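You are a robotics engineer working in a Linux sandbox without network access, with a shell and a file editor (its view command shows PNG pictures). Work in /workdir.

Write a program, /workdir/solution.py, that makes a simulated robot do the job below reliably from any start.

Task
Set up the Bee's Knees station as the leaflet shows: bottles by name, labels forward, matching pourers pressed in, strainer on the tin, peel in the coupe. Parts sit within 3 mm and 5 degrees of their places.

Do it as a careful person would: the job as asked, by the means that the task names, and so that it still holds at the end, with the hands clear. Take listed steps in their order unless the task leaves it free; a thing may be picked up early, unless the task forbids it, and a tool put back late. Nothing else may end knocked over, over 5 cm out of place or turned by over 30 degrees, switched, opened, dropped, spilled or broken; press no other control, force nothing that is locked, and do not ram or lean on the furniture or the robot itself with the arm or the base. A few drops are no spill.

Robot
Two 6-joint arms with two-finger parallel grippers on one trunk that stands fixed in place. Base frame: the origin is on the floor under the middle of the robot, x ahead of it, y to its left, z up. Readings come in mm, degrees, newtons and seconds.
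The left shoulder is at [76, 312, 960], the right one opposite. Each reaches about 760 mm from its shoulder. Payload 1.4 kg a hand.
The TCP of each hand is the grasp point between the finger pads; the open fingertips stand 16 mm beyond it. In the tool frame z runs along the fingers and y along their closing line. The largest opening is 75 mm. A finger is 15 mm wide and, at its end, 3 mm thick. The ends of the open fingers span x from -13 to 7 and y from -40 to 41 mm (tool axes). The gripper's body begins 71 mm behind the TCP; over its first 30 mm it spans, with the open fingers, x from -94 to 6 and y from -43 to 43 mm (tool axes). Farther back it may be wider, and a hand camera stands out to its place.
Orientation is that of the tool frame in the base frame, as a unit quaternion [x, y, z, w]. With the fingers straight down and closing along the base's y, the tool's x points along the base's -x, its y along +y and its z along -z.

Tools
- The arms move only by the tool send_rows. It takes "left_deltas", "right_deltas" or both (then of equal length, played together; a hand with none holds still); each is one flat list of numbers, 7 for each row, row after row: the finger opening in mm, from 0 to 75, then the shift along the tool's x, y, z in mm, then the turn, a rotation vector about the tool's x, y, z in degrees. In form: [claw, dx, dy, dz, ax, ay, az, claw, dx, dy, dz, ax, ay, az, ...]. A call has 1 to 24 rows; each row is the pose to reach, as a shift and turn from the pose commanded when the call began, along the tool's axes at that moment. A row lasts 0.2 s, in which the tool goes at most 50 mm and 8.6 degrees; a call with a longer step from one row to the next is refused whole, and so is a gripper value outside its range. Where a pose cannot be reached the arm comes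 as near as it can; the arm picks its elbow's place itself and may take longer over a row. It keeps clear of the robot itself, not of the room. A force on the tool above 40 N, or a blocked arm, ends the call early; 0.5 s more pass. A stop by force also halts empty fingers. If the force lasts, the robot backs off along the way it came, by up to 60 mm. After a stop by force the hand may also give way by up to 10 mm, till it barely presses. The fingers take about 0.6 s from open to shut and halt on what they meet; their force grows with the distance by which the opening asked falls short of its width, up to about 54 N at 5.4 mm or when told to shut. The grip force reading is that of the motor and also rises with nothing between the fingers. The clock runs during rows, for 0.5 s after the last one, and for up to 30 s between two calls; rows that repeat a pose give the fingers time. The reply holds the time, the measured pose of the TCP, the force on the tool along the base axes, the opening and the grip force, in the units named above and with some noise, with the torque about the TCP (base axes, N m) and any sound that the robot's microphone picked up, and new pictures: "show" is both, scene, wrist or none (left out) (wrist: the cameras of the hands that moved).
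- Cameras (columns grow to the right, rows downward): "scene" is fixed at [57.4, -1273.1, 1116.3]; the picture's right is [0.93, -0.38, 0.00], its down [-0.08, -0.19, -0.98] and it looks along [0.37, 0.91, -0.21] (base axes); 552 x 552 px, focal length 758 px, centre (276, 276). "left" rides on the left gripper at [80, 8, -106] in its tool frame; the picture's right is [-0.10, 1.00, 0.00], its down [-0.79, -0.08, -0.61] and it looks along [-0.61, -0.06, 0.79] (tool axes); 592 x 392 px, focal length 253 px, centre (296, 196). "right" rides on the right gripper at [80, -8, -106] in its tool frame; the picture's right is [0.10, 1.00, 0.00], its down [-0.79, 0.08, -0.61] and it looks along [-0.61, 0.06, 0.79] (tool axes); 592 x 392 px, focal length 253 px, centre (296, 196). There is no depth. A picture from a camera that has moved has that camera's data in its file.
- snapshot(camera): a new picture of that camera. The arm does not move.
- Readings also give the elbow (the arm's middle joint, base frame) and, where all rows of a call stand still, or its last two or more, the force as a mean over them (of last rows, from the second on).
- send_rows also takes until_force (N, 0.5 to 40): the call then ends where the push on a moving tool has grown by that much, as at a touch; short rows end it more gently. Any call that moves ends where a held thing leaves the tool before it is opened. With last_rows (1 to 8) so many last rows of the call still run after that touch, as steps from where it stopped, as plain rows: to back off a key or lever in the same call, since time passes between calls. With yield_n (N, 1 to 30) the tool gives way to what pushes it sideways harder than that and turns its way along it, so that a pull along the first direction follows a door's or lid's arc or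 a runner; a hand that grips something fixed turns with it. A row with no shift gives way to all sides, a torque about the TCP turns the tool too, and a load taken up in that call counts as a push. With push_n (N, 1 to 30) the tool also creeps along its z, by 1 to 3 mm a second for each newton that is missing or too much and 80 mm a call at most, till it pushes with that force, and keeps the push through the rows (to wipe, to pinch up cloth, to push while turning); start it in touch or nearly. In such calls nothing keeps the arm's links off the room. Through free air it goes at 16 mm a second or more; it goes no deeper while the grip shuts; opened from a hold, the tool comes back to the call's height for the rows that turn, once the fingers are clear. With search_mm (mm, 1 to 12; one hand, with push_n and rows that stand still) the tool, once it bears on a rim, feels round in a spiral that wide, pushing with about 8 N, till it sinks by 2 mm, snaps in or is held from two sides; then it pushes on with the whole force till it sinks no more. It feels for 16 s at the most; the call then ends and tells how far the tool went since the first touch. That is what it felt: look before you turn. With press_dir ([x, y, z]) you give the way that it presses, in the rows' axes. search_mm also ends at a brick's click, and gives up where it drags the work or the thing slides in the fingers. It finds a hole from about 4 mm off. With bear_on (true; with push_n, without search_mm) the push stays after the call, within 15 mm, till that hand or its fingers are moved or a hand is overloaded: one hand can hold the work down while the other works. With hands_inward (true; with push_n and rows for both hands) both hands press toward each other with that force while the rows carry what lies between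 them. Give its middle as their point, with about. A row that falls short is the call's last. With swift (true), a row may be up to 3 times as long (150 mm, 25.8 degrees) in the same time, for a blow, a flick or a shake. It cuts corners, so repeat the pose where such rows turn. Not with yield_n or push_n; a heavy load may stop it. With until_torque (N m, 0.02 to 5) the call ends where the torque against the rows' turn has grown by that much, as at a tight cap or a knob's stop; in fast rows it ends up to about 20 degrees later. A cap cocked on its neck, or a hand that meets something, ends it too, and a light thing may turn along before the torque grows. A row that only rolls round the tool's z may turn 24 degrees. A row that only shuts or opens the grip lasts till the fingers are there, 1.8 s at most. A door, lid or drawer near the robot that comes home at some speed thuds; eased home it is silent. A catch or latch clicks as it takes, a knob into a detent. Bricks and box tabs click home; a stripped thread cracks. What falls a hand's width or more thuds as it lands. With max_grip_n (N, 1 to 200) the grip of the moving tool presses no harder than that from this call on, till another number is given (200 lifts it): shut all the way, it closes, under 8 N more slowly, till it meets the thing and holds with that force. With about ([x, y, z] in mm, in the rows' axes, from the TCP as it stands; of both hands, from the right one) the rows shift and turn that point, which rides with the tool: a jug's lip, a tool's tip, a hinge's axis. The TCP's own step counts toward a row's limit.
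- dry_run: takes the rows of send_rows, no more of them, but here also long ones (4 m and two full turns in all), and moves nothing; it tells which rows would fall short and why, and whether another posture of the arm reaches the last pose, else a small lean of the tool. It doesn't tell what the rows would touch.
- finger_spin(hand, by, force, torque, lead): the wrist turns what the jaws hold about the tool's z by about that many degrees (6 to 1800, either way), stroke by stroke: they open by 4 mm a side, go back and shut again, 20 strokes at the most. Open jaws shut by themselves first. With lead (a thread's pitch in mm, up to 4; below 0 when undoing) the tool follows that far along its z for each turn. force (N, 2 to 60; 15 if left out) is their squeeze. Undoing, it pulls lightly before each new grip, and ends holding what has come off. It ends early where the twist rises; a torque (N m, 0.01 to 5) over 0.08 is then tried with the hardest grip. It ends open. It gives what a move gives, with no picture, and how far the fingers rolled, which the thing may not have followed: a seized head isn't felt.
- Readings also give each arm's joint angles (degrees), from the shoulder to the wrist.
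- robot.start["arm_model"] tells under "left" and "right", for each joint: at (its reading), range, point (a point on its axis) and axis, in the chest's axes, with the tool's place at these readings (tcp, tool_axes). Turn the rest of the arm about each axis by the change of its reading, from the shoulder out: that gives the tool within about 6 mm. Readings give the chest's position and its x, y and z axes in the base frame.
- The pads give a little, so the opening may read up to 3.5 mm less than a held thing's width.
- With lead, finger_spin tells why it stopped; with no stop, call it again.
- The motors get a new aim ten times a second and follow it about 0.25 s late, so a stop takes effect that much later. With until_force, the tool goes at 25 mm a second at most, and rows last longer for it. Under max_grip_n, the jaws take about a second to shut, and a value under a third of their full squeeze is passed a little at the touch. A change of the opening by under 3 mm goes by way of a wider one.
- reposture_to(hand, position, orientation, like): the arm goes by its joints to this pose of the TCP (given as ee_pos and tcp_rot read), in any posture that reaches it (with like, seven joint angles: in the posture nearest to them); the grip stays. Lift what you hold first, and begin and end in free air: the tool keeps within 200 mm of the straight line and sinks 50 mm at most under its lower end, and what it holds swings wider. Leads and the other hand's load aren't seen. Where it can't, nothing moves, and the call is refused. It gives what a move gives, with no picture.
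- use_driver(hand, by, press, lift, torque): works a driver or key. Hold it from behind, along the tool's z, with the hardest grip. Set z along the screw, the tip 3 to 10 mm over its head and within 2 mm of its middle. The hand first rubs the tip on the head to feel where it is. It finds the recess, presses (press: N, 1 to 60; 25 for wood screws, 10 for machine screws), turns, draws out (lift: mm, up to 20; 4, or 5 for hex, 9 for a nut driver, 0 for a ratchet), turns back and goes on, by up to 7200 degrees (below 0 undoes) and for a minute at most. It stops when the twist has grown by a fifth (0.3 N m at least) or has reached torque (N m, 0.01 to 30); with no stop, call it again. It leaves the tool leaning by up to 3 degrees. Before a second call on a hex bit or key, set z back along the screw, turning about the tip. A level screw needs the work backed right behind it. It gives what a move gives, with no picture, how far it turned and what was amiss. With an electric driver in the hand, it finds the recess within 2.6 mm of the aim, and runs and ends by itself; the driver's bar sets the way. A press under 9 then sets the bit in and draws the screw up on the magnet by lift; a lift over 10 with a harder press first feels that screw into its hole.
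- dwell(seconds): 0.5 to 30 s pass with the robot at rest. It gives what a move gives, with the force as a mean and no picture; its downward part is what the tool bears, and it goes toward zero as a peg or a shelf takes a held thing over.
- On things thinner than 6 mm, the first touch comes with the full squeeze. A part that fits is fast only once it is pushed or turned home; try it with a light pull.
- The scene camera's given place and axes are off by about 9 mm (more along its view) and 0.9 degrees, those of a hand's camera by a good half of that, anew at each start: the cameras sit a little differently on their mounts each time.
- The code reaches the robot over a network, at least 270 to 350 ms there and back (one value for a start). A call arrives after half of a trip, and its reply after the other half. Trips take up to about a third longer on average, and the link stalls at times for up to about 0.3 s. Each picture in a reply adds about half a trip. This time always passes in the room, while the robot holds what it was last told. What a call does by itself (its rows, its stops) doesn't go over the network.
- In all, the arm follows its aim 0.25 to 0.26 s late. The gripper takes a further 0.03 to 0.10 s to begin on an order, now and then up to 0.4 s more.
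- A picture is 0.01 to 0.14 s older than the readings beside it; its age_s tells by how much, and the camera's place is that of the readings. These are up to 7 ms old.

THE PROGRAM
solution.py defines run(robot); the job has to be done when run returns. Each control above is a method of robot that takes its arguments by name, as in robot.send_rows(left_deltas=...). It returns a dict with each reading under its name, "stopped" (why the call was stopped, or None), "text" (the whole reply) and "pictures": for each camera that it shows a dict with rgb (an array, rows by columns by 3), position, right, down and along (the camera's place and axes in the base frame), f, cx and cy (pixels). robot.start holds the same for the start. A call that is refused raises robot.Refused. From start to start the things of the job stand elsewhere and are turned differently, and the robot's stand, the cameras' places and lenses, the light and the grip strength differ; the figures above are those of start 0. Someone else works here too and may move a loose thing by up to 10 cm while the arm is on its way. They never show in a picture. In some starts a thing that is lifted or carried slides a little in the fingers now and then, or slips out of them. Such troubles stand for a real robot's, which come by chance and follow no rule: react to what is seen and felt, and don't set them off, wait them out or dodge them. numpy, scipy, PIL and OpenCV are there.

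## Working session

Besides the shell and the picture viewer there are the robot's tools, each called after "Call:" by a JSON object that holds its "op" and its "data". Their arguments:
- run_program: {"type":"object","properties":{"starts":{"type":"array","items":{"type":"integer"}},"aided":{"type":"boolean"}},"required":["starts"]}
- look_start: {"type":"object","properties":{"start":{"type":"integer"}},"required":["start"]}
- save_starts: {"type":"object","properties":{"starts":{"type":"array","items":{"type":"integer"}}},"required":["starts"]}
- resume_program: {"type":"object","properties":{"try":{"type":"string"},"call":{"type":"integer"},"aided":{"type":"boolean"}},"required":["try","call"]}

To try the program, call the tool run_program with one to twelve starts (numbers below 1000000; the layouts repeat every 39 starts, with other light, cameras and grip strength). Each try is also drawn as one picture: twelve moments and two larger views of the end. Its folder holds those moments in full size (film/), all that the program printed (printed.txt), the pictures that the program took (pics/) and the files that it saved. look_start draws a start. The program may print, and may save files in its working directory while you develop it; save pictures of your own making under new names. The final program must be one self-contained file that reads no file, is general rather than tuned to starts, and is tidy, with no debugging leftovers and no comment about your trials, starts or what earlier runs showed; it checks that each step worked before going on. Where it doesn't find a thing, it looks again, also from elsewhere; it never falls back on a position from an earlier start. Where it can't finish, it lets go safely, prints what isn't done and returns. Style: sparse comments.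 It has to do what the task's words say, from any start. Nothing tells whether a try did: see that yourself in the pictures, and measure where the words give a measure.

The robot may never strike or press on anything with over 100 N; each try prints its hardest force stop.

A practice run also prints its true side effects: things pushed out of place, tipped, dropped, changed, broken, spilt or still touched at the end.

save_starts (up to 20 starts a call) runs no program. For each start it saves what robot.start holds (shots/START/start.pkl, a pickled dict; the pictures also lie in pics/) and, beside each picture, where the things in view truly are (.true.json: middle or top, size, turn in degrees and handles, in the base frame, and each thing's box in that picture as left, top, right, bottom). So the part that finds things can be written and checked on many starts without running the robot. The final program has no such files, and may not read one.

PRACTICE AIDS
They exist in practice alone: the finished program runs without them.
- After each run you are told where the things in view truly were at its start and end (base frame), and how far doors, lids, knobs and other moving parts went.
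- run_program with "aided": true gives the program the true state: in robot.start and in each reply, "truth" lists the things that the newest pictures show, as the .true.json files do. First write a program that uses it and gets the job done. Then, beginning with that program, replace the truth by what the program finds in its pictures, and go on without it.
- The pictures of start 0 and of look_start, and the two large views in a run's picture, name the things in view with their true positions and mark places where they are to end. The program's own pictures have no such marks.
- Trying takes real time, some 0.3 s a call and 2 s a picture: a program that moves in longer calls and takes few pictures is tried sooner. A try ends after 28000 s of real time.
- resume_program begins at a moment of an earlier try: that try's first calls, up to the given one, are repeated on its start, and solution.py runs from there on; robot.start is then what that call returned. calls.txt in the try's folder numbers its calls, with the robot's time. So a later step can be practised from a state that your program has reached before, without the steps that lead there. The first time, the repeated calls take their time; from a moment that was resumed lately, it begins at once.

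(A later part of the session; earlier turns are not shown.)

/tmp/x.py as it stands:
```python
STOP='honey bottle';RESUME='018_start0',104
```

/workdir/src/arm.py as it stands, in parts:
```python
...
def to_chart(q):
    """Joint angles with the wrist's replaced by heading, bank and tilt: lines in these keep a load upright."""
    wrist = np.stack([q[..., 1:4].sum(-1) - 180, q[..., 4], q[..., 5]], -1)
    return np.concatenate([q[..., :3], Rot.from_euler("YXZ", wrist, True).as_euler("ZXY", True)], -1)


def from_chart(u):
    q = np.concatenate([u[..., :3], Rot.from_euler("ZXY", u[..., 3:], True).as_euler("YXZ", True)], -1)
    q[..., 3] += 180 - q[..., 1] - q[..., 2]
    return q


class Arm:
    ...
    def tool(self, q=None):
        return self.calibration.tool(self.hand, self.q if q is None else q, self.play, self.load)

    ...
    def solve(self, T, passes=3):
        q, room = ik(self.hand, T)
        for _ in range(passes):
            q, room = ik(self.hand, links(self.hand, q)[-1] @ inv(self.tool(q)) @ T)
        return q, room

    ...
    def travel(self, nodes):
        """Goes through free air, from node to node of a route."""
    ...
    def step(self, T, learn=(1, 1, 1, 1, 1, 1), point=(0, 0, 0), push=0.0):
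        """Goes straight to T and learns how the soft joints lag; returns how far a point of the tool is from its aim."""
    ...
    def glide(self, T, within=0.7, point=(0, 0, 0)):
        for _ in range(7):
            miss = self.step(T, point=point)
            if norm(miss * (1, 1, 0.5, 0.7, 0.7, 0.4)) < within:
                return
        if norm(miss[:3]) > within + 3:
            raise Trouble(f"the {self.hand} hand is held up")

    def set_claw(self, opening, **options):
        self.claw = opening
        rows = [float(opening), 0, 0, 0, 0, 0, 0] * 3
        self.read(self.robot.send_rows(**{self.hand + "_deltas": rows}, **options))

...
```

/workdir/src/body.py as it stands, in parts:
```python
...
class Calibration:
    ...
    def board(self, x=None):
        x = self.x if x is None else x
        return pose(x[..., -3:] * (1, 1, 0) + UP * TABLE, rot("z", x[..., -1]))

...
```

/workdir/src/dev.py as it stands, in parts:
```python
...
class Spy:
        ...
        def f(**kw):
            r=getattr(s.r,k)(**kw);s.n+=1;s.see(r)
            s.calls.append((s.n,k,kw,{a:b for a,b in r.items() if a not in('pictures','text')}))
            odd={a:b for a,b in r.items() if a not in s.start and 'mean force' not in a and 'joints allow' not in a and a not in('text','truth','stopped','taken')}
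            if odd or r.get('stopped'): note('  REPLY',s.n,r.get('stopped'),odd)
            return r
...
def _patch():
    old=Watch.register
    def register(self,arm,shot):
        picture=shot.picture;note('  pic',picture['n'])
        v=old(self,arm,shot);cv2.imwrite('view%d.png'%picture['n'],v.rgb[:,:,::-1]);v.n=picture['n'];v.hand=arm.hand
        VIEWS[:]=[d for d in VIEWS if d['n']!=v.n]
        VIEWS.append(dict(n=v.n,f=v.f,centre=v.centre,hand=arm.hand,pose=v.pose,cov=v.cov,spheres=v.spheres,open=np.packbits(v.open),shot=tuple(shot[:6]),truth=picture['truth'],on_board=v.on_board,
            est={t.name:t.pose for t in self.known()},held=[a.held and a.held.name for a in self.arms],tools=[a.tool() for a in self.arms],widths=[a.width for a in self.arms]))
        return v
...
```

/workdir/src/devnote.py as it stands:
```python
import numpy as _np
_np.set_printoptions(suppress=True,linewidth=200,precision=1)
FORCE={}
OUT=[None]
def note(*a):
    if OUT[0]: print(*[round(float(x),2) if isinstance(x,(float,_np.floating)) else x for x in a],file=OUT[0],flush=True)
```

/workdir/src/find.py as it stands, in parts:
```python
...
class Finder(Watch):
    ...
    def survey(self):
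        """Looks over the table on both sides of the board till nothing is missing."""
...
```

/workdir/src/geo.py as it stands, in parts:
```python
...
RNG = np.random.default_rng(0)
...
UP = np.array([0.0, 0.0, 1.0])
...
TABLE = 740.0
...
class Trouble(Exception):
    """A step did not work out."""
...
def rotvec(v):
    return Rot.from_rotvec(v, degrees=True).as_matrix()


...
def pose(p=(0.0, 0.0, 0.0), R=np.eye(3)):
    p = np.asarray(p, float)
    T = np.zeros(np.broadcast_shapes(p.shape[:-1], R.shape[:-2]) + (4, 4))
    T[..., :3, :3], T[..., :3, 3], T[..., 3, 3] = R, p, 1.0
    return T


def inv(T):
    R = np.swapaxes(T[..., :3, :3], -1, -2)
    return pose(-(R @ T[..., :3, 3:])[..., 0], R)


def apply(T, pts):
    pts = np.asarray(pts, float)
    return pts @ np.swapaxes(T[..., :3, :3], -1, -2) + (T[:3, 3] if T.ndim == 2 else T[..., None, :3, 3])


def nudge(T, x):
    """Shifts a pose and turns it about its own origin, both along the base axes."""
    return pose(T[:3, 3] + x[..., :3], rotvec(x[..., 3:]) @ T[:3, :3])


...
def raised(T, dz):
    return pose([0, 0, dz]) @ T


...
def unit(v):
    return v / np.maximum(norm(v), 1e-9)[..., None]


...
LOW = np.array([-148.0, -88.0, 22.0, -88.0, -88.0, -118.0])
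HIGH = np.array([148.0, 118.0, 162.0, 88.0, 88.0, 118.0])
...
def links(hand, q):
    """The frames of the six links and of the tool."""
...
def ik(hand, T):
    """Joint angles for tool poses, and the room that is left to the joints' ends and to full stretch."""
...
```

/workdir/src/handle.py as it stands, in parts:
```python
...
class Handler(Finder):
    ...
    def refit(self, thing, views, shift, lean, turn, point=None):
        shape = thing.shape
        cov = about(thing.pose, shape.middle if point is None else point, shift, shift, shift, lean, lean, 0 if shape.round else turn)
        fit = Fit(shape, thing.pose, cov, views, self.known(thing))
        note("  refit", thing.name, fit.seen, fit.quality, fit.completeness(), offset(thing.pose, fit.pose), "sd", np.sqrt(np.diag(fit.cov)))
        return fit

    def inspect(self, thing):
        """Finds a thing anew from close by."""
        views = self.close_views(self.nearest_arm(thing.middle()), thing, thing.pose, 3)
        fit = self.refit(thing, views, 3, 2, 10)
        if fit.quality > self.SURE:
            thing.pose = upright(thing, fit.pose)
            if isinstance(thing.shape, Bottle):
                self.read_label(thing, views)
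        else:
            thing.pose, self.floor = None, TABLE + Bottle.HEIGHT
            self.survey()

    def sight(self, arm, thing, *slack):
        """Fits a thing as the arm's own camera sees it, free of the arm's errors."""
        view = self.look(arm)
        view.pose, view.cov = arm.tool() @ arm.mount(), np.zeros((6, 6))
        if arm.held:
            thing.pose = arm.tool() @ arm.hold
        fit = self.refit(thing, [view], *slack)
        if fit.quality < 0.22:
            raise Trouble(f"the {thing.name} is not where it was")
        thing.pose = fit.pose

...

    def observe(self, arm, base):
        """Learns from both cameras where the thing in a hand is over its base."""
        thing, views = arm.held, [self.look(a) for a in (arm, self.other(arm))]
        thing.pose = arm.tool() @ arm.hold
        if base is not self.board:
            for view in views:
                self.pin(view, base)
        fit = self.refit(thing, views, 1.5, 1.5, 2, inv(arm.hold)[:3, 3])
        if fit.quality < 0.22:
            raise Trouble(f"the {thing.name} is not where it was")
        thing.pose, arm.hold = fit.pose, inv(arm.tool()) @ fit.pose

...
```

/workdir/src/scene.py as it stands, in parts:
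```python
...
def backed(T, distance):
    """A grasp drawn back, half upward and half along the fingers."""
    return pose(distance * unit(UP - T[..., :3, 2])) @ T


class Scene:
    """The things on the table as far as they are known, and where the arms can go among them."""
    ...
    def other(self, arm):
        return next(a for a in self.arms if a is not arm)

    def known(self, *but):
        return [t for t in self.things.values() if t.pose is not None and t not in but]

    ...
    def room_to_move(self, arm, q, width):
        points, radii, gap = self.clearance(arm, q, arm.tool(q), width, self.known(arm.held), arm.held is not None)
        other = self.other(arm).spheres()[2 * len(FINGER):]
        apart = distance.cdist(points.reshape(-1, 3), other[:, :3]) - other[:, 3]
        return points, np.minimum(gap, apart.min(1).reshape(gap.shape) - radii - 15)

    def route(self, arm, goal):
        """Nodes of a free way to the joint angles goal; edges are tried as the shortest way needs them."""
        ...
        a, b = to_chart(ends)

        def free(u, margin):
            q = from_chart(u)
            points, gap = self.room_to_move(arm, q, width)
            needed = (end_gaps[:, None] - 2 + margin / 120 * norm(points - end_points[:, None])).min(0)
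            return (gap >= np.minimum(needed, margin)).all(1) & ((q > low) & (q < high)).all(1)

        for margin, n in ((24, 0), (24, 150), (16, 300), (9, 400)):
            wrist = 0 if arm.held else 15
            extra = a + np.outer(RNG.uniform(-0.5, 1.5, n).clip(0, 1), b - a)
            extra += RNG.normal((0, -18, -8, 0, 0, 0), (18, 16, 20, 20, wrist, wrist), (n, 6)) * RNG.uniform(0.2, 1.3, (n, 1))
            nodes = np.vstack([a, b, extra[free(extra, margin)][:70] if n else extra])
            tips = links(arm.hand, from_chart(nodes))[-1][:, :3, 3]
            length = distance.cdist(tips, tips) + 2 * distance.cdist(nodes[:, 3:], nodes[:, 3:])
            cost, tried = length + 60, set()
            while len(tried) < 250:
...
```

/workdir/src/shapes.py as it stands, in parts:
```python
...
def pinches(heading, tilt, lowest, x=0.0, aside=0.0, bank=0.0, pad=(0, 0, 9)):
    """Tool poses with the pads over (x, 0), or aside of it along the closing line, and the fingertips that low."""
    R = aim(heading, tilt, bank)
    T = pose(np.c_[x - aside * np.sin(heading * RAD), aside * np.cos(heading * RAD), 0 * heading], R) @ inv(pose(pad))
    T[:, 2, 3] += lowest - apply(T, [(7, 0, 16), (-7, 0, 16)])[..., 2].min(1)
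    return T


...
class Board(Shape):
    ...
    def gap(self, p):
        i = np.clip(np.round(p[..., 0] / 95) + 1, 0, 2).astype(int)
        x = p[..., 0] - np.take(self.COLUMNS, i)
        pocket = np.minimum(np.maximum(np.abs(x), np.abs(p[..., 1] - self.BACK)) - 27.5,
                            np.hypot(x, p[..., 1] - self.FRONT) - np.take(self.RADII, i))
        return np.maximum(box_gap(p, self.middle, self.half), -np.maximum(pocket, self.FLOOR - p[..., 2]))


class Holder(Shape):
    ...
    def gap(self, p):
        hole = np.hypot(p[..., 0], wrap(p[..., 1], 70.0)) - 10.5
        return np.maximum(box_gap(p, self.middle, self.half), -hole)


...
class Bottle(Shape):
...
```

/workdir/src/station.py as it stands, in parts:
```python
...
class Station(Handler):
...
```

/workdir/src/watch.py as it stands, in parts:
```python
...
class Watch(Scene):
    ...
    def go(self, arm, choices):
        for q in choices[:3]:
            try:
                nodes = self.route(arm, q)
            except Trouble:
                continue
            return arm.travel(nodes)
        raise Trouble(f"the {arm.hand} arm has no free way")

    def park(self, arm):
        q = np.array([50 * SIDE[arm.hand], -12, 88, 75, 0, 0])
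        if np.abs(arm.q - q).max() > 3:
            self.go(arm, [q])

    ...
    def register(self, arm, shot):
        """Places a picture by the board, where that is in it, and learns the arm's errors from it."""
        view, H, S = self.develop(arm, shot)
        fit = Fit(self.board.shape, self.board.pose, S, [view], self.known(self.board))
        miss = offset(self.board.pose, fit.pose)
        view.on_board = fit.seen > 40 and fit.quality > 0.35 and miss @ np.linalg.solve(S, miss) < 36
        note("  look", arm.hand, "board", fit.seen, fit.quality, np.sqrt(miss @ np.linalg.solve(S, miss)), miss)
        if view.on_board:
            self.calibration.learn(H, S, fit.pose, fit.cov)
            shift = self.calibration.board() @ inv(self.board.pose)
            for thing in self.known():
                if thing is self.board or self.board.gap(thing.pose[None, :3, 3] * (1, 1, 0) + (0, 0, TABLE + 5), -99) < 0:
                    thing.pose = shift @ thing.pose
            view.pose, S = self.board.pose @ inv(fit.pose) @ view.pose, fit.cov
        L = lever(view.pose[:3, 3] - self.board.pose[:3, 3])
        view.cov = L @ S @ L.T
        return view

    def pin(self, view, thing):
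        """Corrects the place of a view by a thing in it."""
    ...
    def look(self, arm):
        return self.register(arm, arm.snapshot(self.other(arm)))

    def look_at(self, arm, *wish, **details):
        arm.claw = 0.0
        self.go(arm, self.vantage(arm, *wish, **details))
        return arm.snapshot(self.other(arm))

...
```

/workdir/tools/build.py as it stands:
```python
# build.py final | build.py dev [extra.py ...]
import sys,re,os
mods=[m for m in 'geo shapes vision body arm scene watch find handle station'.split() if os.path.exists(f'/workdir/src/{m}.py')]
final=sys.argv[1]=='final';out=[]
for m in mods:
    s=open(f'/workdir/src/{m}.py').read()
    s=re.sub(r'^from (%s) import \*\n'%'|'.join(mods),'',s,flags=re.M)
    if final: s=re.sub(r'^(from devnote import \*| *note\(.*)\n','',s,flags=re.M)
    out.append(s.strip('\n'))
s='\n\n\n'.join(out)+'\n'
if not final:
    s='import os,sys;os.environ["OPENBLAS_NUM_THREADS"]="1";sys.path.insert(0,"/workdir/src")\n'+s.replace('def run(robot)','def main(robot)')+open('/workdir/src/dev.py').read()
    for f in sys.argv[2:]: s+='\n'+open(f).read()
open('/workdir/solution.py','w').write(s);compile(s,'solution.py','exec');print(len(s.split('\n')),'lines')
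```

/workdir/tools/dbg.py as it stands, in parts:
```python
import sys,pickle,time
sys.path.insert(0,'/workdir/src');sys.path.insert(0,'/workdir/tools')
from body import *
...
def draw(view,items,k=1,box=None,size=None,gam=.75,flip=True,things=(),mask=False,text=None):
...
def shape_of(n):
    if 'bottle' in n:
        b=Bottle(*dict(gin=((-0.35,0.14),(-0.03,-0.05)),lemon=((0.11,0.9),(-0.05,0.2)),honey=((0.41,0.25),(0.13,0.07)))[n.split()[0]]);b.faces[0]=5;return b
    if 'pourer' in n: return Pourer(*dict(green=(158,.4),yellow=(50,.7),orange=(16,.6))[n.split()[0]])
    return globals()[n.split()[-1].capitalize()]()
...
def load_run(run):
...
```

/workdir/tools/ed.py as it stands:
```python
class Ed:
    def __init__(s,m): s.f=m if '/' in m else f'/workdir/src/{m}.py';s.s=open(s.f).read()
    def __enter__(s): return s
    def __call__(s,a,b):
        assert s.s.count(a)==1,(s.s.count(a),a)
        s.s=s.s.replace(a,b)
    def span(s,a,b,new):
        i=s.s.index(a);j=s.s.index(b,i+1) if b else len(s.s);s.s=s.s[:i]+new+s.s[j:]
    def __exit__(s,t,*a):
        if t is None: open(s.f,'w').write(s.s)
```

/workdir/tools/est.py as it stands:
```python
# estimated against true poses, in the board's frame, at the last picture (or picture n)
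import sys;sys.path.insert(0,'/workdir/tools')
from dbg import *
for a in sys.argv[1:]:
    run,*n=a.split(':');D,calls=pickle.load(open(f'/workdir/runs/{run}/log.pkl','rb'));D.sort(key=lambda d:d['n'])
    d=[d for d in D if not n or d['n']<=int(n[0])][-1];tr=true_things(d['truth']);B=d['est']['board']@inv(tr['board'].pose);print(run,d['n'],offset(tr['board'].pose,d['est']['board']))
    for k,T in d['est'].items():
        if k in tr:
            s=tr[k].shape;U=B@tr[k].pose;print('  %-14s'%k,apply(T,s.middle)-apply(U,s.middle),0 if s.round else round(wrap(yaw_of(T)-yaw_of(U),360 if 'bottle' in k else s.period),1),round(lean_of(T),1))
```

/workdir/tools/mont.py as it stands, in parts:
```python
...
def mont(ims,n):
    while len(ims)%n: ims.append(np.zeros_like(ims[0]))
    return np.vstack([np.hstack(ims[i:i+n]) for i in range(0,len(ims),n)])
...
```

View /workdir/v/a.png

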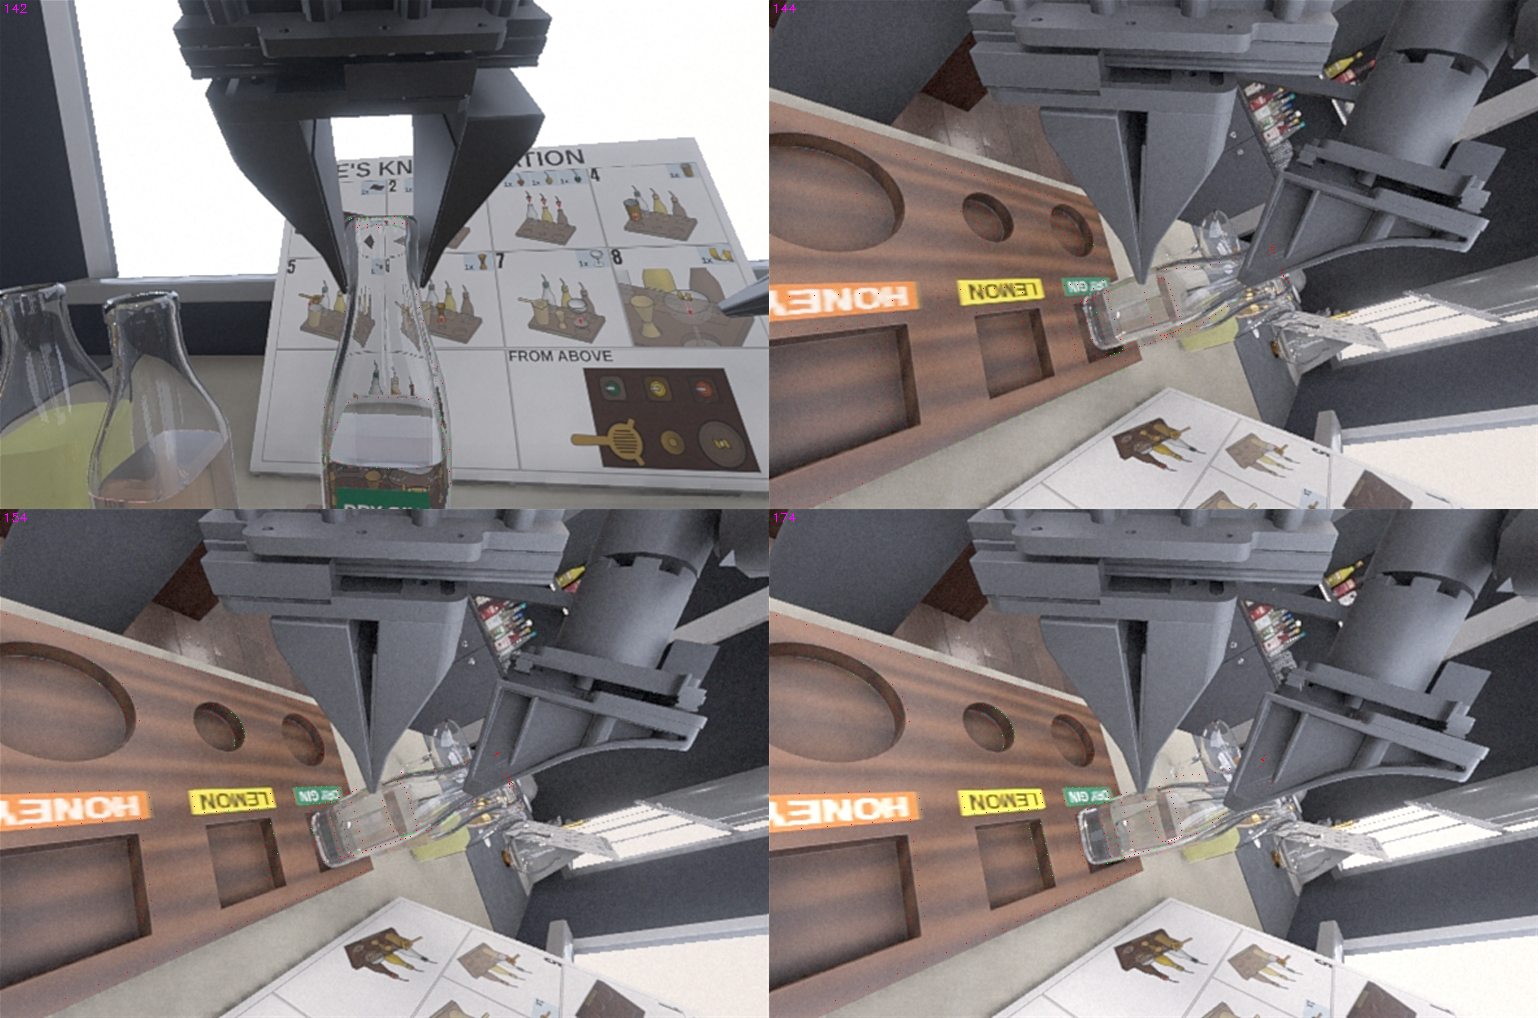

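```bash
cd /workdir && python - <<'EOF'
import sys;sys.path.insert(0,'/workdir/tools')
from dbg import *
D,calls=pickle.load(open('runs/021_start0/log.pkl','rb'));print([(d['n'],float('%.5f'%np.linalg.det(d['est']['board']))) for d in D[:12]])
from ed import Ed
with Ed('watch') as e:
    e('''            for thing in self.known():
                if thing is self.board or self.board.gap(thing.pose[None, :3, 3] * (1, 1, 0) + (0, 0, TABLE + 5), -99) < 0:
                    thing.pose = shift @ thing.pose
''','''            for thing in self.known(*(a.held for a in self.arms)):
                if self.on_board(thing):
                    thing.pose = shift @ thing.pose
            self.board.pose = self.calibration.board()
''')
    e('''    def register(self''','''    def on_board(self, thing):
        return (np.abs(apply(inv(self.board.pose), thing.pose[:3, 3])) < self.board.shape.half)[:2].all()

    def register(self''')
with Ed('handle') as e:
    e.span('    def observe(',None,'''    def observe(self, arm, base, place):
        """Learns from the other hand's camera where the thing in a hand is over its place."""
        thing, watcher, views = arm.held, self.other(arm), []
        skin = thing.shape.skin()
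        skin = skin[skin[:, 2] < 70][::2]
        points = np.vstack([apply(thing.pose, skin), apply(raised(place, thing.shape.depth + 2), skin * (1, 1, 0))])

        def dislike(toward, q):
            used = unit(np.array([(view.pose[:3, 3] - place[:3, 3]) * (1, 1, 0) for view in views] + [UP]))
            return 2 * np.abs(toward[:, 2] - 0.5) + 2.5 * np.abs(unit(toward * (1, 1, 0)) @ used.T).max(1) ** 2

        for _ in range(2):
            views.append(self.register(watcher, self.look_at(watcher, points, 140, dislike, [thing])))
        views.append(self.look(arm))
        if base is not self.board:
            base.pose = self.refit(base, views, 1.0, 0.3, 0.5).pose
            for view in views:
                self.pin(view, base)
        fit = self.refit(thing, views, 1.5, 1.0, 2, inv(arm.hold)[:3, 3])
        if fit.quality < 0.22:
            raise Trouble(f"the {thing.name} is not where it was")
        thing.pose, arm.hold = fit.pose, inv(arm.tool()) @ fit.pose

    def put(self, arm, grasp, base, place):
        thing, shape = arm.held, arm.held.shape
        seat = place[:3, 3] - base.pose[:3, 3] if base else None

        def tool_at(height):
            return raised(pose(base.pose[:3, 3] + seat, place[:3, :3]) if base else place, height) @ inv(arm.hold)

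        def height():
            return (thing.pose - tool_at(0) @ arm.hold)[2, 3]

        self.go(arm, [arm.solve(tool_at(shape.lift))[0]])
        rim = shape.depth if base else 0
        for _ in range(4):
            arm.glide(tool_at(rim + 9), 1.5, arm.hold[:3, 3])
            if base:
                self.observe(arm, base, place)
                arm.glide(tool_at(rim + 7), 1.0, arm.hold[:3, 3])
            level = height()
            while level > max(height() - 6, -4):
                level -= 2.0 if level > rim - 3 else 4.0
                arm.step(tool_at(level), np.array([1, 1, 0, 1, 1, 1]) * (height() > rim - 2), arm.hold[:3, 3])
            note(" down", height())
            if height() < max(rim - 4, 4):
                break
        else:
            raise Trouble(f"the {thing.name} does not go in")
        if isinstance(shape, Pourer) and base and isinstance(base.shape, Bottle):
            for push in (3, 6, 9, 12, 16, 20, 12, 5):
                arm.step(tool_at(height()), (1, 1, 0, 1, 1, 1), arm.hold[:3, 3], push)
                note(" pressed", push, height())
        arm.target = tool_at(height())
        for share in (0.6, 0.4, 0.0):
            arm.load, arm.lag = share * arm.load, share * arm.lag
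            arm.step(arm.target, np.zeros(6))
        arm.held = None
        arm.set_claw(grasp[1])
        if base:
            self.look(self.other(arm))
        self.park(self.other(arm))
        arm.step(backed(arm.target, shape.approach))
''')
with Ed('handle') as e:
    e('''            thing.pose, self.floor = None, TABLE + Bottle.HEIGHT
            self.survey()
''','''            raise Trouble(f"the {thing.name} is not where it was")
''')
with Ed('dev') as e:
    e("note('  pic',picture['n'])","devnote.OUT[0].write('%d'%picture['n'])")
EOF
cat > tools/nt.sh <<'EOF'
#!/bin/bash
# nt.sh run from-pattern nlines [extra exclusion]
sed -n "/$2/,\$p" /workdir/runs/$1/notes.txt | grep -v "route \(left\|right\) 24\|board 0.0${4:+\\|$4}" | sed -e 's/  */ /g; s/\[ /[/g; s/ \]/]/g; s/ push 0.0//; s/-0\. /0 /g; s/ 0\. / 0 /g' | cut -c1-200 | head -${3:-80}
EOF
chmod +x tools/nt.sh
echo "STOP='yellow pourer'" > /tmp/x.py; python tools/build.py dev /tmp/x.py
```

```text
[(107, 0.96652), (111, 0.96652), (115, 0.96652), (119, 0.96652), (123, 0.96652), (131, 0.96652), (142, 0.96652), (144, 0.93417), (152, 0.93417), (154, 0.93417), (174, 0.93417), (181, 0.87267)]
1854 lines
```

Call:
{"op": "run_program", "data": {"starts": [0], "aided": true}}

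```text
start 0: the program ran to its end; ended at 307 s after 149 calls; force stops 0; side effects: bk gin is still touched; picture: runs/022_start0/film.png
truly, at the start (base frame, mm): station board middle [480.0, -45.0, 752.0], turned -90.0 degrees; gin service bottle middle [663.0, 230.0, 825.0], turned -99.0 degrees; lemon service bottle middle [571.0, 263.0, 825.0], turned 102.0 degrees; honey service bottle middle [546.0, 166.0, 825.0], turned 88.0 degrees; gold shaking tin middle [691.0, -406.0, 800.0], turned -167.0 degrees; gold strainer middle [477.0, -365.0, 746.0], turned -180.0 degrees; gold jigger middle [565.0, 383.0, 786.0], turned 145.0 degrees; service coupe middle [449.0, 294.0, 799.0], turned 175.0 degrees; lemon peel curl middle [420.0, -489.0, 752.0], turned -67.0 degrees; green pourer middle [502.0, -263.0, 788.0], turned -85.0 degrees; yellow pourer middle [432.0, -269.0, 788.0], turned -85.0 degrees; orange pourer middle [572.0, -257.0, 788.0], turned -85.0 degrees; pourer holder middle [502.0, -264.0, 752.0], turned -85.0 degrees; sugar lump middle [430.0, 593.0, 752.0], turned -75.0 degrees; sugar lump middle [430.0, 627.0, 752.0], turned -105.0 degrees; sugar dish middle [430.0, 610.0, 744.0], turned -90.0 degrees
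truly, at the end (base frame, mm): station board middle [480.0, -45.0, 752.0], turned -90.0 degrees; gin service bottle middle [536.0, 51.0, 858.0], turned -89.0 degrees; lemon service bottle middle [571.0, 263.0, 825.0], turned 102.0 degrees; honey service bottle middle [546.0, 166.0, 825.0], turned 88.0 degrees; gold shaking tin middle [691.0, -406.0, 800.0], turned -167.0 degrees; gold strainer middle [477.0, -365.0, 746.0], turned -180.0 degrees; gold jigger middle [565.0, 383.0, 786.0], turned 145.0 degrees; service coupe middle [449.0, 294.0, 799.0], turned 175.0 degrees; lemon peel curl middle [420.0, -489.0, 752.0], turned -67.0 degrees; green pourer middle [502.0, -263.0, 788.0], turned -85.0 degrees; yellow pourer middle [432.0, -269.0, 788.0], turned -85.0 degrees; orange pourer middle [572.0, -257.0, 788.0], turned -85.0 degrees; station leaflet middle [721.0, -40.0, 873.0], turned -90.0 degrees; pourer holder middle [502.0, -264.0, 752.0], turned -85.0 degrees
(f"the {arm.hand} arm has no free way")
<run_path>.Trouble: the right arm has no free way

real 196 cpu 35 calls 149 pics 35
```

```bash
cd /workdir && tools/nt.sh 022_start0 CHECKP 45; python tools/est.py 022_start0:108
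```

```text
CHECKPOINT 105 gin bottle
119 look left board 139.1 0.66 1.67 [-1.1 -0.5 0.6 -0.1 0.1 -0.]
 refit gin bottle 473.6 0.48 0.31 [-5.2 -0.4 0.4 -0.2 0.8 -1.3] sd [0.3 0.5 0.4 0.1 0.1 0.1]
 in place? gin bottle [-124.9 -180.5 9.4 0 0. 8.9]
 plan gin bottle cost 0.14 0.1 0.04
MOVE gin bottle left [1. -5.6 154.3] 135.0 to [533.2 55.5 750.] -89.45 True
 refit gin bottle 58.2 0.4 0.29 [3.8 -2.1 -0.3 -0.5 0 0.7] sd [0.7 0.4 0.3 0.2 0.3 0.8]
 step [639. 234.4 936.2] miss [1.2 -1.5 -1.7 -0.1 -0.2 -0.1] lag [-0.1 0.1 0.1 -0.3 0 0.1] [-9.0, 1.1, -2.1]
 step [647.1 234.7 916.8] miss [0.8 0.4 -2. -0.1 -0.1 0.1] lag [0 0.2 0.3 -0.6 0 0.1] [-0.2, -0.3, 0.7]
 refit gin bottle 66.2 0.43 0.37 [-1. 1. -0.3 0.2 0.1 0.4] sd [0.5 0.3 0.1 0.2 0.3 0.6]
 step [652.5 235.2 901.7] miss [0. 1.3 -2.9 0.3 0.5 0.1] lag [0. 0.5 0 -0.4 0.1 -0.] [-2.9, 0.2, 0.6]
 step [655.5 235.3 894.3] miss [1. 1.4 1.7 0.1 -0.3 0.2] lag [0.1 0.4 -0.1 -0.5 0.2 -0.] [0.9, -0.2, 0.4]
 step [655.5 235.3 894.3] miss [-1.1 0.2 0.6 0 0.3 -0.2] lag [0.1 0.4 -0.1 -0.2 0.1 -0.1] [0.6, -0.4, -0.3]
 step [655.5 235.3 894.3] miss [-0.9 0.4 0.5 0 -0.2 -0.] lag [0.1 0.1 0.3 -0.5 0 -0.1] [-8.5, 0.8, -1.7]
 step [655.5 235.3 894.3] miss [-0.7 -0.1 0.7 0 -0.1 -0.] lag [0.1 0 0.5 -0.5 0 -0.1] [4.2, -0.9, 1.2]
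 gripped 30.4 28
 step [655.5 235.3 900.3] miss [-0.1 0.4 6.1 0.3 -0.3 0.1] lag [0.1 -0.3 0.3 -0.2 0.2 -0.2] [-1.4, -0.1, -6.3]
 step [655.5 235.3 908.3] miss [-1. 0.2 2.3 0.4 0.3 -0.] lag [0. -0.4 0 0.3 0.4 -0.3] [10.1, -2.4, -4.2]
 step [655.5 235.3 926.3] miss [0.5 -0.4 -0.4 0.2 0.3 -0.1] lag [0 -0.1 -0.5 0.7 0.4 -0.4] [8.7, -1.2, -4.1]
 refit gin bottle 88.0 0.45 0.39 [-3.5 1.8 0.6 0.8 0.9 -0.8] sd [0.7 0.4 0.1 0.2 0.4 0.4]
 step [529.2 55.2 925.5] miss [0.3 2.6 -2.1 0.4 0.1 0.3] lag [0.1 0.2 -0.1 0.1 0.2 0.] [2.2, -1.3, -2.1]
 step [529.2 55.2 925.5] miss [-0.5 2.2 -1.1 0.3 0.2 0.1] lag [0.1 0.3 -0.2 0.3 0.2 -0.] [2.1, -1.4, -2.3]
 step [529.2 55.2 925.5] miss [1.4 1.2 -2.6 0.1 -0.1 0.2] lag [0.1 0.4 0 0 0.4 -0.] [4.1, -3.9, -2.6]
 step [529.2 55.2 925.5] miss [0.3 0.4 -1.9 0.2 0 -0.2] lag [0.1 0.5 0.1 -0.3 0.4 -0.2] [0.5, -0.4, -2.2]
149 look right board 75.6 0.58 1.11 [0.4 -0.2 0.3 0 0. -0.1]
Traceback (most recent call last):
 File "solution.py", line 1846, in run
 try: resume(spy) if RESUME else main(spy)
 ~~~~^^^^^
 File "solution.py", line 1786, in main
 Station(robot).work()
 ~~~~~~~~~~~~~~~~~~~^^
 File "solution.py", line 1775, in work
 self.carry_on()
 ~~~~~~~~~~~~~^^
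 File "solution.py", line 1779, in carry_on
 self.bring(self.things[self.todo[0]])
 ~~~~~~~~~~^^^^^^^^^^^^^^^^^^^^^^^^^^^
 File "solution.py", line 1832, in bring
 return old_bring(self,thing,*a)
 File "solution.py", line 1769, in bring
 self.put(arm, grasp, base, place)
 ~~~~~~~~^^^^^^^^^^^^^^^^^^^^^^^^^
 File "solution.py", line 1700, in put
 self.observe(arm, base, place)
022_start0 105 [-1.89  4.96  0.    0.    0.    0.55]
  board          [0. 0. 0.] 0.0 0.0
  leaflet        [1.49 0.01 0.63] 0.2 0.9
```

```bash
cd /workdir && python - <<'EOF'
import sys;sys.path.insert(0,'/workdir/tools')
from ed import Ed
with Ed('dev') as e:
    e.span("    old_bring=Station.bring","RESUME=STOP",'''    old_bring=Station.bring
    def bring(self,thing,*a):
        note('CHECKPOINT',checkpoint(self),thing.name)
        if STOP and thing.name==STOP: raise SystemError('stop')
        return old_bring(self,thing,*a)
    Station.bring=bring
    old_init=Scene.__init__
    def init(self,*a): old_init(self,*a);LIVE.append(self)
    Scene.__init__=init
LIVE=[]
def checkpoint(st):
    spy=st.arms[0].robot
    class P(pickle.Pickler):
        def persistent_id(s,o): return 'robot' if o is spy else o.__name__ if isinstance(o,type) and globals().get(o.__name__) is o else None
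    P(open('state%d.pkl'%spy.n,'wb')).dump((st,spy.truth));return spy.n
''')
    e("spy.n=n\n","spy.n=n;LIVE.append(st)\n")
    e("note(traceback.format_exc());","note('CRASH',[(f.name,f.lineno) for f in traceback.extract_tb(sys.exc_info()[2])],repr(sys.exc_info()[1]));LIVE and note('END',checkpoint(LIVE[0]));")
with Ed('watch') as e:
    e('''        for q in choices[:3]:
            try:
                nodes = self.route(arm, q)
            except Trouble:
                continue
            return arm.travel(nodes)
''','''        barred = []
        for q in choices:
            if len(barred) < 5 and all(np.abs(q - other).max() > 25 for other in barred):
                try:
                    nodes = self.route(arm, q)
                except Trouble:
                    note("  barred", arm.hand, q)
                    barred.append(q)
                else:
                    return arm.travel(nodes)
''')
EOF
cat > tools/st.py <<'EOF'
import os,sys;os.environ["OPENBLAS_NUM_THREADS"]="1";sys.path.insert(0,'/workdir/tools')
from dbg import *
from station import *
import devnote
def state(run,n):
    class U(pickle.Unpickler):
        def persistent_load(s,k): return None if k=='robot' else globals()[k]
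    return U(open(f'/workdir/runs/{run}/state{n}.pkl','rb')).load()[0]
def verbose(): devnote.OUT[0]=sys.stdout
EOF
cat > tools/vw.py <<'EOF'
# vw.py run thing|- scale n...   (scale 0: crop round the thing)
import sys;sys.path.insert(0,'/workdir/tools')
from dbg import *
run,name,k=sys.argv[1],sys.argv[2],float(sys.argv[3]);V,calls=load_run(run);ims=[]
for a in sys.argv[4:]:
    n,*m=map(int,a.split(':'));v=[v for v in V if v.n>=n][0];e=[u for u in V if u.n>=(m or [n])[0]][0].est
    items=[(shape_of(t),e[t]) for w in name.split(',') for t in e if w in t]
    ims.append(draw(v,items,k=k,text=str(v.n)) if k else draw(v,items,box='auto',size=400,text=str(v.n)))
cv2.imwrite('/workdir/v/a.png',mont(ims,min(len(ims),2 if k>.8 else 3 if k else 4)))
EOF
echo "STOP='yellow pourer';RESUME='022_start0',105" > /tmp/x.py; python tools/build.py dev /tmp/x.py
```

```text
1864 lines
```

Call:
{"op": "resume_program", "data": {"try": "022_start0", "call": 105, "aided": true}}

```text
start 0: the program ran to its end; ended at 404 s after 104 calls; force stops 0; side effects: bk lemon is still touched; picture: runs/023_start0/film.png
truly, at the start (base frame, mm): station board middle [480.0, -45.0, 752.0], turned -90.0 degrees; gin service bottle middle [663.0, 230.0, 825.0], turned -99.0 degrees; lemon service bottle middle [571.0, 263.0, 825.0], turned 102.0 degrees; honey service bottle middle [546.0, 166.0, 825.0], turned 88.0 degrees; gold shaking tin middle [691.0, -406.0, 800.0], turned -167.0 degrees; gold strainer middle [477.0, -365.0, 746.0], turned -180.0 degrees; gold jigger middle [565.0, 383.0, 786.0], turned 145.0 degrees; service coupe middle [449.0, 294.0, 799.0], turned 175.0 degrees; lemon peel curl middle [420.0, -489.0, 752.0], turned -67.0 degrees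; green pourer middle [502.0, -263.0, 788.0], turned -85.0 degrees; yellow pourer middle [432.0, -269.0, 788.0], turned -85.0 degrees; orange pourer middle [572.0, -257.0, 788.0], turned -85.0 degrees; pourer holder middle [502.0, -264.0, 752.0], turned -85.0 degrees; sugar lump middle [430.0, 593.0, 752.0], turned -75.0 degrees; sugar lump middle [430.0, 627.0, 752.0], turned -105.0 degrees; sugar dish middle [430.0, 610.0, 744.0], turned -90.0 degrees
truly, at the end (base frame, mm): station board middle [480.0, -45.0, 752.0], turned -90.0 degrees; gin service bottle middle [536.0, 49.0, 834.0], turned -91.0 degrees; lemon service bottle middle [571.0, 263.0, 825.0], turned 102.0 degrees; honey service bottle middle [546.0, 166.0, 825.0], turned 88.0 degrees; gold shaking tin middle [691.0, -406.0, 800.0], turned -167.0 degrees; gold strainer middle [477.0, -365.0, 746.0], turned -180.0 degrees; gold jigger middle [565.0, 383.0, 786.0], turned 145.0 degrees; service coupe middle [449.0, 294.0, 799.0], turned 175.0 degrees; lemon peel curl middle [420.0, -489.0, 752.0], turned -67.0 degrees; green pourer middle [502.0, -263.0, 788.0], turned -85.0 degrees; yellow pourer middle [432.0, -269.0, 788.0], turned -85.0 degrees; orange pourer middle [572.0, -257.0, 788.0], turned -85.0 degrees; station leaflet middle [721.0, -40.0, 873.0], turned -90.0 degrees; sugar lump middle [430.0, 593.0, 752.0], turned -75.0 degrees; sugar dish middle [430.0, 610.0, 744.0], turned -90.0 degrees; peel dish middle [421.0, -488.0, 744.0], turned -87.0 degrees
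fingers missed the {thing.name}")
<run_path>.Trouble: the fingers missed the lemon bottle

real 114 cpu 16 calls 209 pics 18
```

```bash
cd /workdir && tools/nt.sh 023_start0 CHECKP 100 step
```

```text
CHECKPOINT 105 gin bottle
109 look left board 5.1 0.75 0.66 [0 -0.5 0.2 0 0 -0.]
113 look left board 133.5 0.66 3.09 [-1.4 -1.3 1.6 -0.2 0.2 -0.1]
118 look left board 16.3 0.7 0.86 [-0.2 -0.6 -0.1 0 0 -0.]
 refit gin bottle 372.6 0.49 0.33 [-4.6 0.3 1.1 0 0.3 -2.4] sd [0.3 0.4 0.4 0.1 0.1 0.2]
 in place? gin bottle [-124.9 -181. 8.6 0 0. 10.1]
 plan gin bottle cost 0.13 0.08 0.04
MOVE gin bottle left [1. -5.6 154.3] 135.0 to [533.2 55.5 750.] -89.45 True
 refit gin bottle 53.6 0.45 0.34 [3.3 -2.1 -2. -0.5 0.3 1.2] sd [0.6 0.4 0.4 0.2 0.3 1.3]
 refit gin bottle 66.2 0.46 0.37 [-1. 1.2 0.7 0.2 -0.1 0.3] sd [0.5 0.3 0.1 0.2 0.3 0.6]
 gripped 29.8 28
 refit gin bottle 85.0 0.4 0.38 [-0.2 3.3 -0.9 1.2 0.3 3.7] sd [0.7 0.4 0.1 0.3 0.4 0.5]
147 look right board 68.8 0.64 1.36 [-0.1 0 0.6 0 0 0.]
 barred right [66.2 67.4 43.6 31.2 -60.3 -50.3]
151 look right board 77.9 0.49 1.58 [-0.3 0 -0.6 0 0 0.1]
 refit gin bottle 304.2 0.36 0.3 [1.2 -1.9 -0.4 -0.6 -1.3 -6.] sd [0.2 0.2 0.1 0.1 0.1 0.2]
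 down -1.18
171 look right board 71.9 0.51 1.05 [0. -0.1 -0.4 0 0 0.]
178 look left board 25.6 0.68 1.14 [0.9 -0.2 0.2 0 -0.1 0.1]
183 look left board 102.4 0.75 1.65 [1. 0.5 -0.1 0 -0.1 0.1]
187 look left board 110.8 0.73 1.8 [0.9 0.5 0.5 0 -0.1 0.]
 refit gin bottle 354.6 0.43 0.36 [-1.4 -0.3 0.2 0.3 0.2 -2.2] sd [0.2 0.2 0.2 0.1 0.1 0.2]
 in place? gin bottle [-0.1 0.2 0.1 0 0. 1.8]
CHECKPOINT 187 lemon bottle
191 look left board 95.0 0.8 0.57 [1.1 -0.2 0 0 -0.1 0.]
 refit lemon bottle 288.4 0.37 0.35 [-1. 0 0.7 -0.1 0.4 0.3] sd [0.3 0.3 0.3 0.1 0.1 0.4]
 in place? lemon bottle [-32.3 -308.8 9.2 0 0. 169.5]
 plan lemon bottle cost 4.6 0.06 4.54
MOVE lemon bottle left [-3.6 4.3 154.3] 135.0 to [556.7 284.7 740.] 20.0 False
 refit lemon bottle 57.6 0.4 0.37 [2.9 0.7 -1.6 0.2 -0.5 0.2] sd [0.5 0.5 0.4 0.2 0.2 1.2]
 refit lemon bottle 69.2 0.36 0.34 [-1.7 0 -0.7 0.2 0.2 -0.6] sd [0.5 0.5 0.1 0.2 0.2 1.2]
 gripped 34.9 28
CRASH [('run', 1856), ('resume', 1851), ('after_resume', 1852), ('carry_on', 1783), ('bring', 1833), ('bring', 1772), ('pick', 1658)] Trouble('the fingers missed the lemon bottle')
END 209
```

```bash
cd /workdir && python - <<'EOF'
import sys;sys.path.insert(0,'/workdir/tools')
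from ed import Ed
with Ed('shapes') as e: e("pinches(heading, tilt, 138, pad=(-4, 0, 4))","pinches(heading, tilt, 147, pad=(-2, 0, 7))")
with Ed('handle') as e: e("abs(arm.width - width + 1) > 5","abs(arm.width - width - 1) > 8")
EOF
echo "STOP='yellow pourer';RESUME='023_start0',187" > /tmp/x.py; python tools/build.py dev /tmp/x.py
```

```text
1864 lines
```

Call:
{"op": "resume_program", "data": {"try": "023_start0", "call": 187, "aided": true}}

```text
start 0: the program ran to its end; ended at 410 s after 28 calls; force stops 0; side effects: bk lemon is still touched; picture: runs/024_start0/film.png
truly, at the start (base frame, mm): station board middle [480.0, -45.0, 752.0], turned -90.0 degrees; gin service bottle middle [663.0, 230.0, 825.0], turned -99.0 degrees; lemon service bottle middle [571.0, 263.0, 825.0], turned 102.0 degrees; honey service bottle middle [546.0, 166.0, 825.0], turned 88.0 degrees; gold shaking tin middle [691.0, -406.0, 800.0], turned -167.0 degrees; gold strainer middle [477.0, -365.0, 746.0], turned -180.0 degrees; gold jigger middle [565.0, 383.0, 786.0], turned 145.0 degrees; service coupe middle [449.0, 294.0, 799.0], turned 175.0 degrees; lemon peel curl middle [420.0, -489.0, 752.0], turned -67.0 degrees; green pourer middle [502.0, -263.0, 788.0], turned -85.0 degrees; yellow pourer middle [432.0, -269.0, 788.0], turned -85.0 degrees; orange pourer middle [572.0, -257.0, 788.0], turned -85.0 degrees; pourer holder middle [502.0, -264.0, 752.0], turned -85.0 degrees; sugar lump middle [430.0, 593.0, 752.0], turned -75.0 degrees; sugar lump middle [430.0, 627.0, 752.0], turned -105.0 degrees; sugar dish middle [430.0, 610.0, 744.0], turned -90.0 degrees
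truly, at the end (base frame, mm): station board middle [480.0, -45.0, 752.0], turned -90.0 degrees; gin service bottle middle [536.0, 49.0, 834.0], turned -92.0 degrees; lemon service bottle middle [572.0, 264.0, 859.0], turned 103.0 degrees; honey service bottle middle [546.0, 166.0, 825.0], turned 88.0 degrees; gold shaking tin middle [691.0, -406.0, 800.0], turned -167.0 degrees; gold strainer middle [477.0, -365.0, 746.0], turned -180.0 degrees; gold jigger middle [565.0, 383.0, 786.0], turned 145.0 degrees; service coupe middle [449.0, 294.0, 799.0], turned 175.0 degrees; lemon peel curl middle [420.0, -489.0, 752.0], turned -67.0 degrees; green pourer middle [502.0, -263.0, 788.0], turned -85.0 degrees; yellow pourer middle [432.0, -269.0, 788.0], turned -85.0 degrees; orange pourer middle [572.0, -257.0, 788.0], turned -85.0 degrees; station leaflet middle [721.0, -40.0, 873.0], turned -90.0 degrees; sugar lump middle [430.0, 593.0, 752.0], turned -75.0 degrees; peel dish middle [421.0, -488.0, 744.0], turned -87.0 degrees; sugar dish middle [430.0, 610.0, 744.0], turned -90.0 degrees
e(f"the {arm.hand} arm has no free way")
<run_path>.Trouble: the left arm has no free way

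real 34 cpu 15 calls 215 pics 6
```

```bash
cd /workdir && tools/nt.sh 024_start0 CHECKP 100 'step\|look'
```

```text
CHECKPOINT 187 lemon bottle
 refit lemon bottle 286.8 0.45 0.44 [-0.4 1.2 0.7 0.4 0.1 3.1] sd [0.3 0.3 0.3 0.1 0.1 0.5]
 in place? lemon bottle [-32.6 -309.3 9.2 0 0 -103.3]
 plan lemon bottle cost 0.14 0.05 0.09
MOVE lemon bottle left [-5.5 -3.2 163.3] 135.0 to [534.1 -39.5 750.] -89.45 True
 refit lemon bottle 54.4 0.46 0.41 [3.3 0.2 -1.8 0.1 -0.3 -1.2] sd [0.5 0.5 0.4 0.2 0.2 1.2]
 refit lemon bottle 65.0 0.42 0.33 [0 0.4 1. 0 -0.3 -0.5] sd [0.3 0.4 0.2 0.2 0.2 0.9]
 gripped 30.1 28
 refit lemon bottle 65.2 0.4 0.29 [0.1 -1.2 0.8 -0.5 -0.2 -0.1] sd [0.5 0.5 0.1 0.3 0.3 0.8]
 barred left [-30.3 41.7 64.4 30.7 -23.6 -18.4]
CRASH [('run', 1856), ('resume', 1851), ('after_resume', 1852), ('carry_on', 1783), ('bring', 1833), ('bring', 1773), ('put', 1699), ('go', 1270)] Trouble('the left arm has no free way')
END 215
```

```bash
cd /workdir && python - <<'EOF'
import sys;sys.path.insert(0,'/workdir/tools')
from ed import Ed
with Ed('scene') as e:
    e.span("        for margin, n in ((24, 0)","        raise Trouble(f\"the {arm.hand} arm has no free",'''        for margin, n in ((24, 0), (24, 30), (20, 80), (14, 80), (9, 120)):
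            wrist, m = 0 if arm.held else 15, 6 * n + 1
            T = links(arm.hand, from_chart(a + np.outer(RNG.uniform(-0.7, 1.7, m).clip(0, 1), b - a)))[-1]
            aside = RNG.normal((-40, 0, 130, 0, 0, 0), (70, 60, 70, wrist, wrist, 20), (m, 6)) * RNG.uniform(0.2, 1.4, (m, 1))
            q, room = ik(arm.hand, nudge(T, aside))
            extra = to_chart(np.vstack([q[room > 1], goal]))
            nodes = np.vstack([a, b, extra[free(extra, margin)][:n]])
            tips = links(arm.hand, from_chart(nodes))[-1][:, :3, 3]
            length = distance.cdist(tips, tips) + 2 * distance.cdist(nodes[:, 3:], nodes[:, 3:])
            cost, tried = length + 60, set()
            while len(tried) < 250:
                before = csgraph.dijkstra(cost, indices=1, return_predecessors=True)[1]
                if before[0] < 0:
                    break
                way = [0]
                while way[-1] != 1:
                    way.append(before[way[-1]])
                for i, j in zip(way, way[1:]):
                    if (i, j) not in tried:
                        tried.add((i, j))
                        if not free(np.linspace(nodes[i], nodes[j], int(length[i, j] / 14) + 3), margin).all():
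                            cost[[i, j]] += 25
                            cost[i, j] = cost[j, i] = np.inf
                            break
                        cost[i, j] *= 0.6
                else:
                    note("  route", arm.hand, margin, len(way), len(tried))
                    return nodes[way]
''')
with Ed('geo') as e:
    e("pose(T[:3, 3] + x[..., :3], rotvec(x[..., 3:]) @ T[:3, :3])","pose(T[..., :3, 3] + x[..., :3], rotvec(x[..., 3:]) @ T[..., :3, :3])")
from st import *
s=state('024_start0',215);verbose();a=s.arms[0];g=np.array([-30.3,41.7,64.4,30.7,-23.6,-18.4])
P,G=s.room_to_move(a,np.array([a.q,g]),a.width);print(G.min(1),G.argmin(1),G.shape)
for k in range(6):
    t=time.time()
    try: N=s.route(a,g);print(links('left',from_chart(N))[-1][:,:3,3].round().tolist())
    except Trouble: print('fail')
    print(time.time()-t)
EOF
```

```text
[32.21 15.29] [116 244] (2, 254)
  route left 14 4 152
[[572.0, 264.0, 934.0], [619.0, 212.0, 1016.0], [569.0, -71.0, 988.0], [530.0, -37.0, 949.0]]
11.108100652694702
  route left 24 4 114
[[572.0, 264.0, 934.0], [506.0, 297.0, 1131.0], [421.0, 7.0, 1119.0], [530.0, -37.0, 949.0]]
1.82877516746521
  route left 20 4 200
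[[572.0, 264.0, 934.0], [497.0, 255.0, 1139.0], [448.0, 17.0, 1096.0], [530.0, -37.0, 949.0]]
7.159757137298584
  route left 14 4 225
[[572.0, 264.0, 934.0], [470.0, 238.0, 1113.0], [463.0, 22.0, 1136.0], [530.0, -37.0, 949.0]]
11.724266052246094
  route left 24 5 212
[[572.0, 264.0, 934.0], [542.0, 241.0, 1080.0], [503.0, 201.0, 1126.0], [463.0, 6.0, 1122.0], [530.0, -37.0, 949.0]]
3.956552743911743
  route left 24 4 187
[[572.0, 264.0, 934.0], [509.0, 261.0, 1111.0], [328.0, -18.0, 1129.0], [530.0, -37.0, 949.0]]
3.517016887664795
```

```bash
cd /workdir && python - <<'EOF'
import sys;sys.path.insert(0,'/workdir/tools')
from st import *
import cProfile,pstats
s=state('024_start0',215);verbose();a=s.arms[0];g=np.array([-30.3,41.7,64.4,30.7,-23.6,-18.4])
old=s.room_to_move;L=[]
def rm(arm,q,w):
    P,G=old(arm,q,w);i,j=np.unravel_index(G.argmin(),G.shape);L.append((len(q),i,j,round(G.min()),((q<LOW+1)|(q>HIGH-1)).any(),P[i,j].round()));return P,G
s.room_to_move=rm
cProfile.run('s.route(a,g)','/tmp/p');pstats.Stats('/tmp/p').sort_stats('tottime').print_stats(6)
for l in L[:26]: print(*l)
EOF
```

```text
  route left 14 4 152
Wed Dec 23 12:42:39 2026    /tmp/p

         1545263 function calls (1544579 primitive calls) in 11.841 seconds

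   Ordered by: internal time
   List reduced from 284 to 6 due to restriction <6>

   ncalls  tottime  percall  cumtime  percall filename:lineno(function)
    39089    3.816    0.000    3.816    0.000 {method 'reduce' of 'numpy.ufunc' objects}
      666    1.002    0.002    1.002    0.002 {built-in method scipy.spatial._distance_pybind.cdist_euclidean}
    14671    0.927    0.000    3.685    0.000 /workdir/src/shapes.py:86(box_gap)
    29146    0.821    0.000    0.821    0.000 {built-in method numpy._core._multiarray_umath.c_einsum}
    23044    0.737    0.000    0.798    0.000 /workdir/src/geo.py:56(apply)
      658    0.383    0.001    6.887    0.010 /workdir/src/scene.py:46(clearance)


2 1 244 15 False [558. -60. 781.]
2 0 186 14 False [535.  52. 936.]
36 26 78 -10 False [549.  41. 785.]
135 39 78 -24 False [540. 175. 833.]
36 26 78 -10 False [549.  41. 785.]
7 6 126 30 False [541. 230. 799.]
33 7 78 -22 False [548. 178. 800.]
11 10 166 30 False [585. 223. 793.]
29 20 78 -20 False [541.  53. 787.]
36 25 78 -28 False [534.  55. 805.]
7 0 116 32 False [545. 288. 774.]
35 25 78 -9 False [551.  41. 792.]
4 0 116 32 False [545. 288. 774.]
37 27 78 -14 False [547.  44. 789.]
35 24 78 -15 False [546.  48. 810.]
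36 25 78 -12 False [549.  48. 814.]
35 23 126 -24 False [535.  59. 810.]
7 6 106 31 False [521. 294. 853.]
35 10 78 -19 False [552. 177. 802.]
34 6 78 6 False [575. 197. 790.]
38 25 78 -6 False [555.  41. 797.]
11 0 116 32 False [545. 288. 774.]
32 23 78 -24 False [537.  55. 792.]
8 0 116 32 False [545. 288. 774.]
35 12 244 -9 False [651. 168. 787.]
7 6 117 32 False [519. 279. 848.]
```

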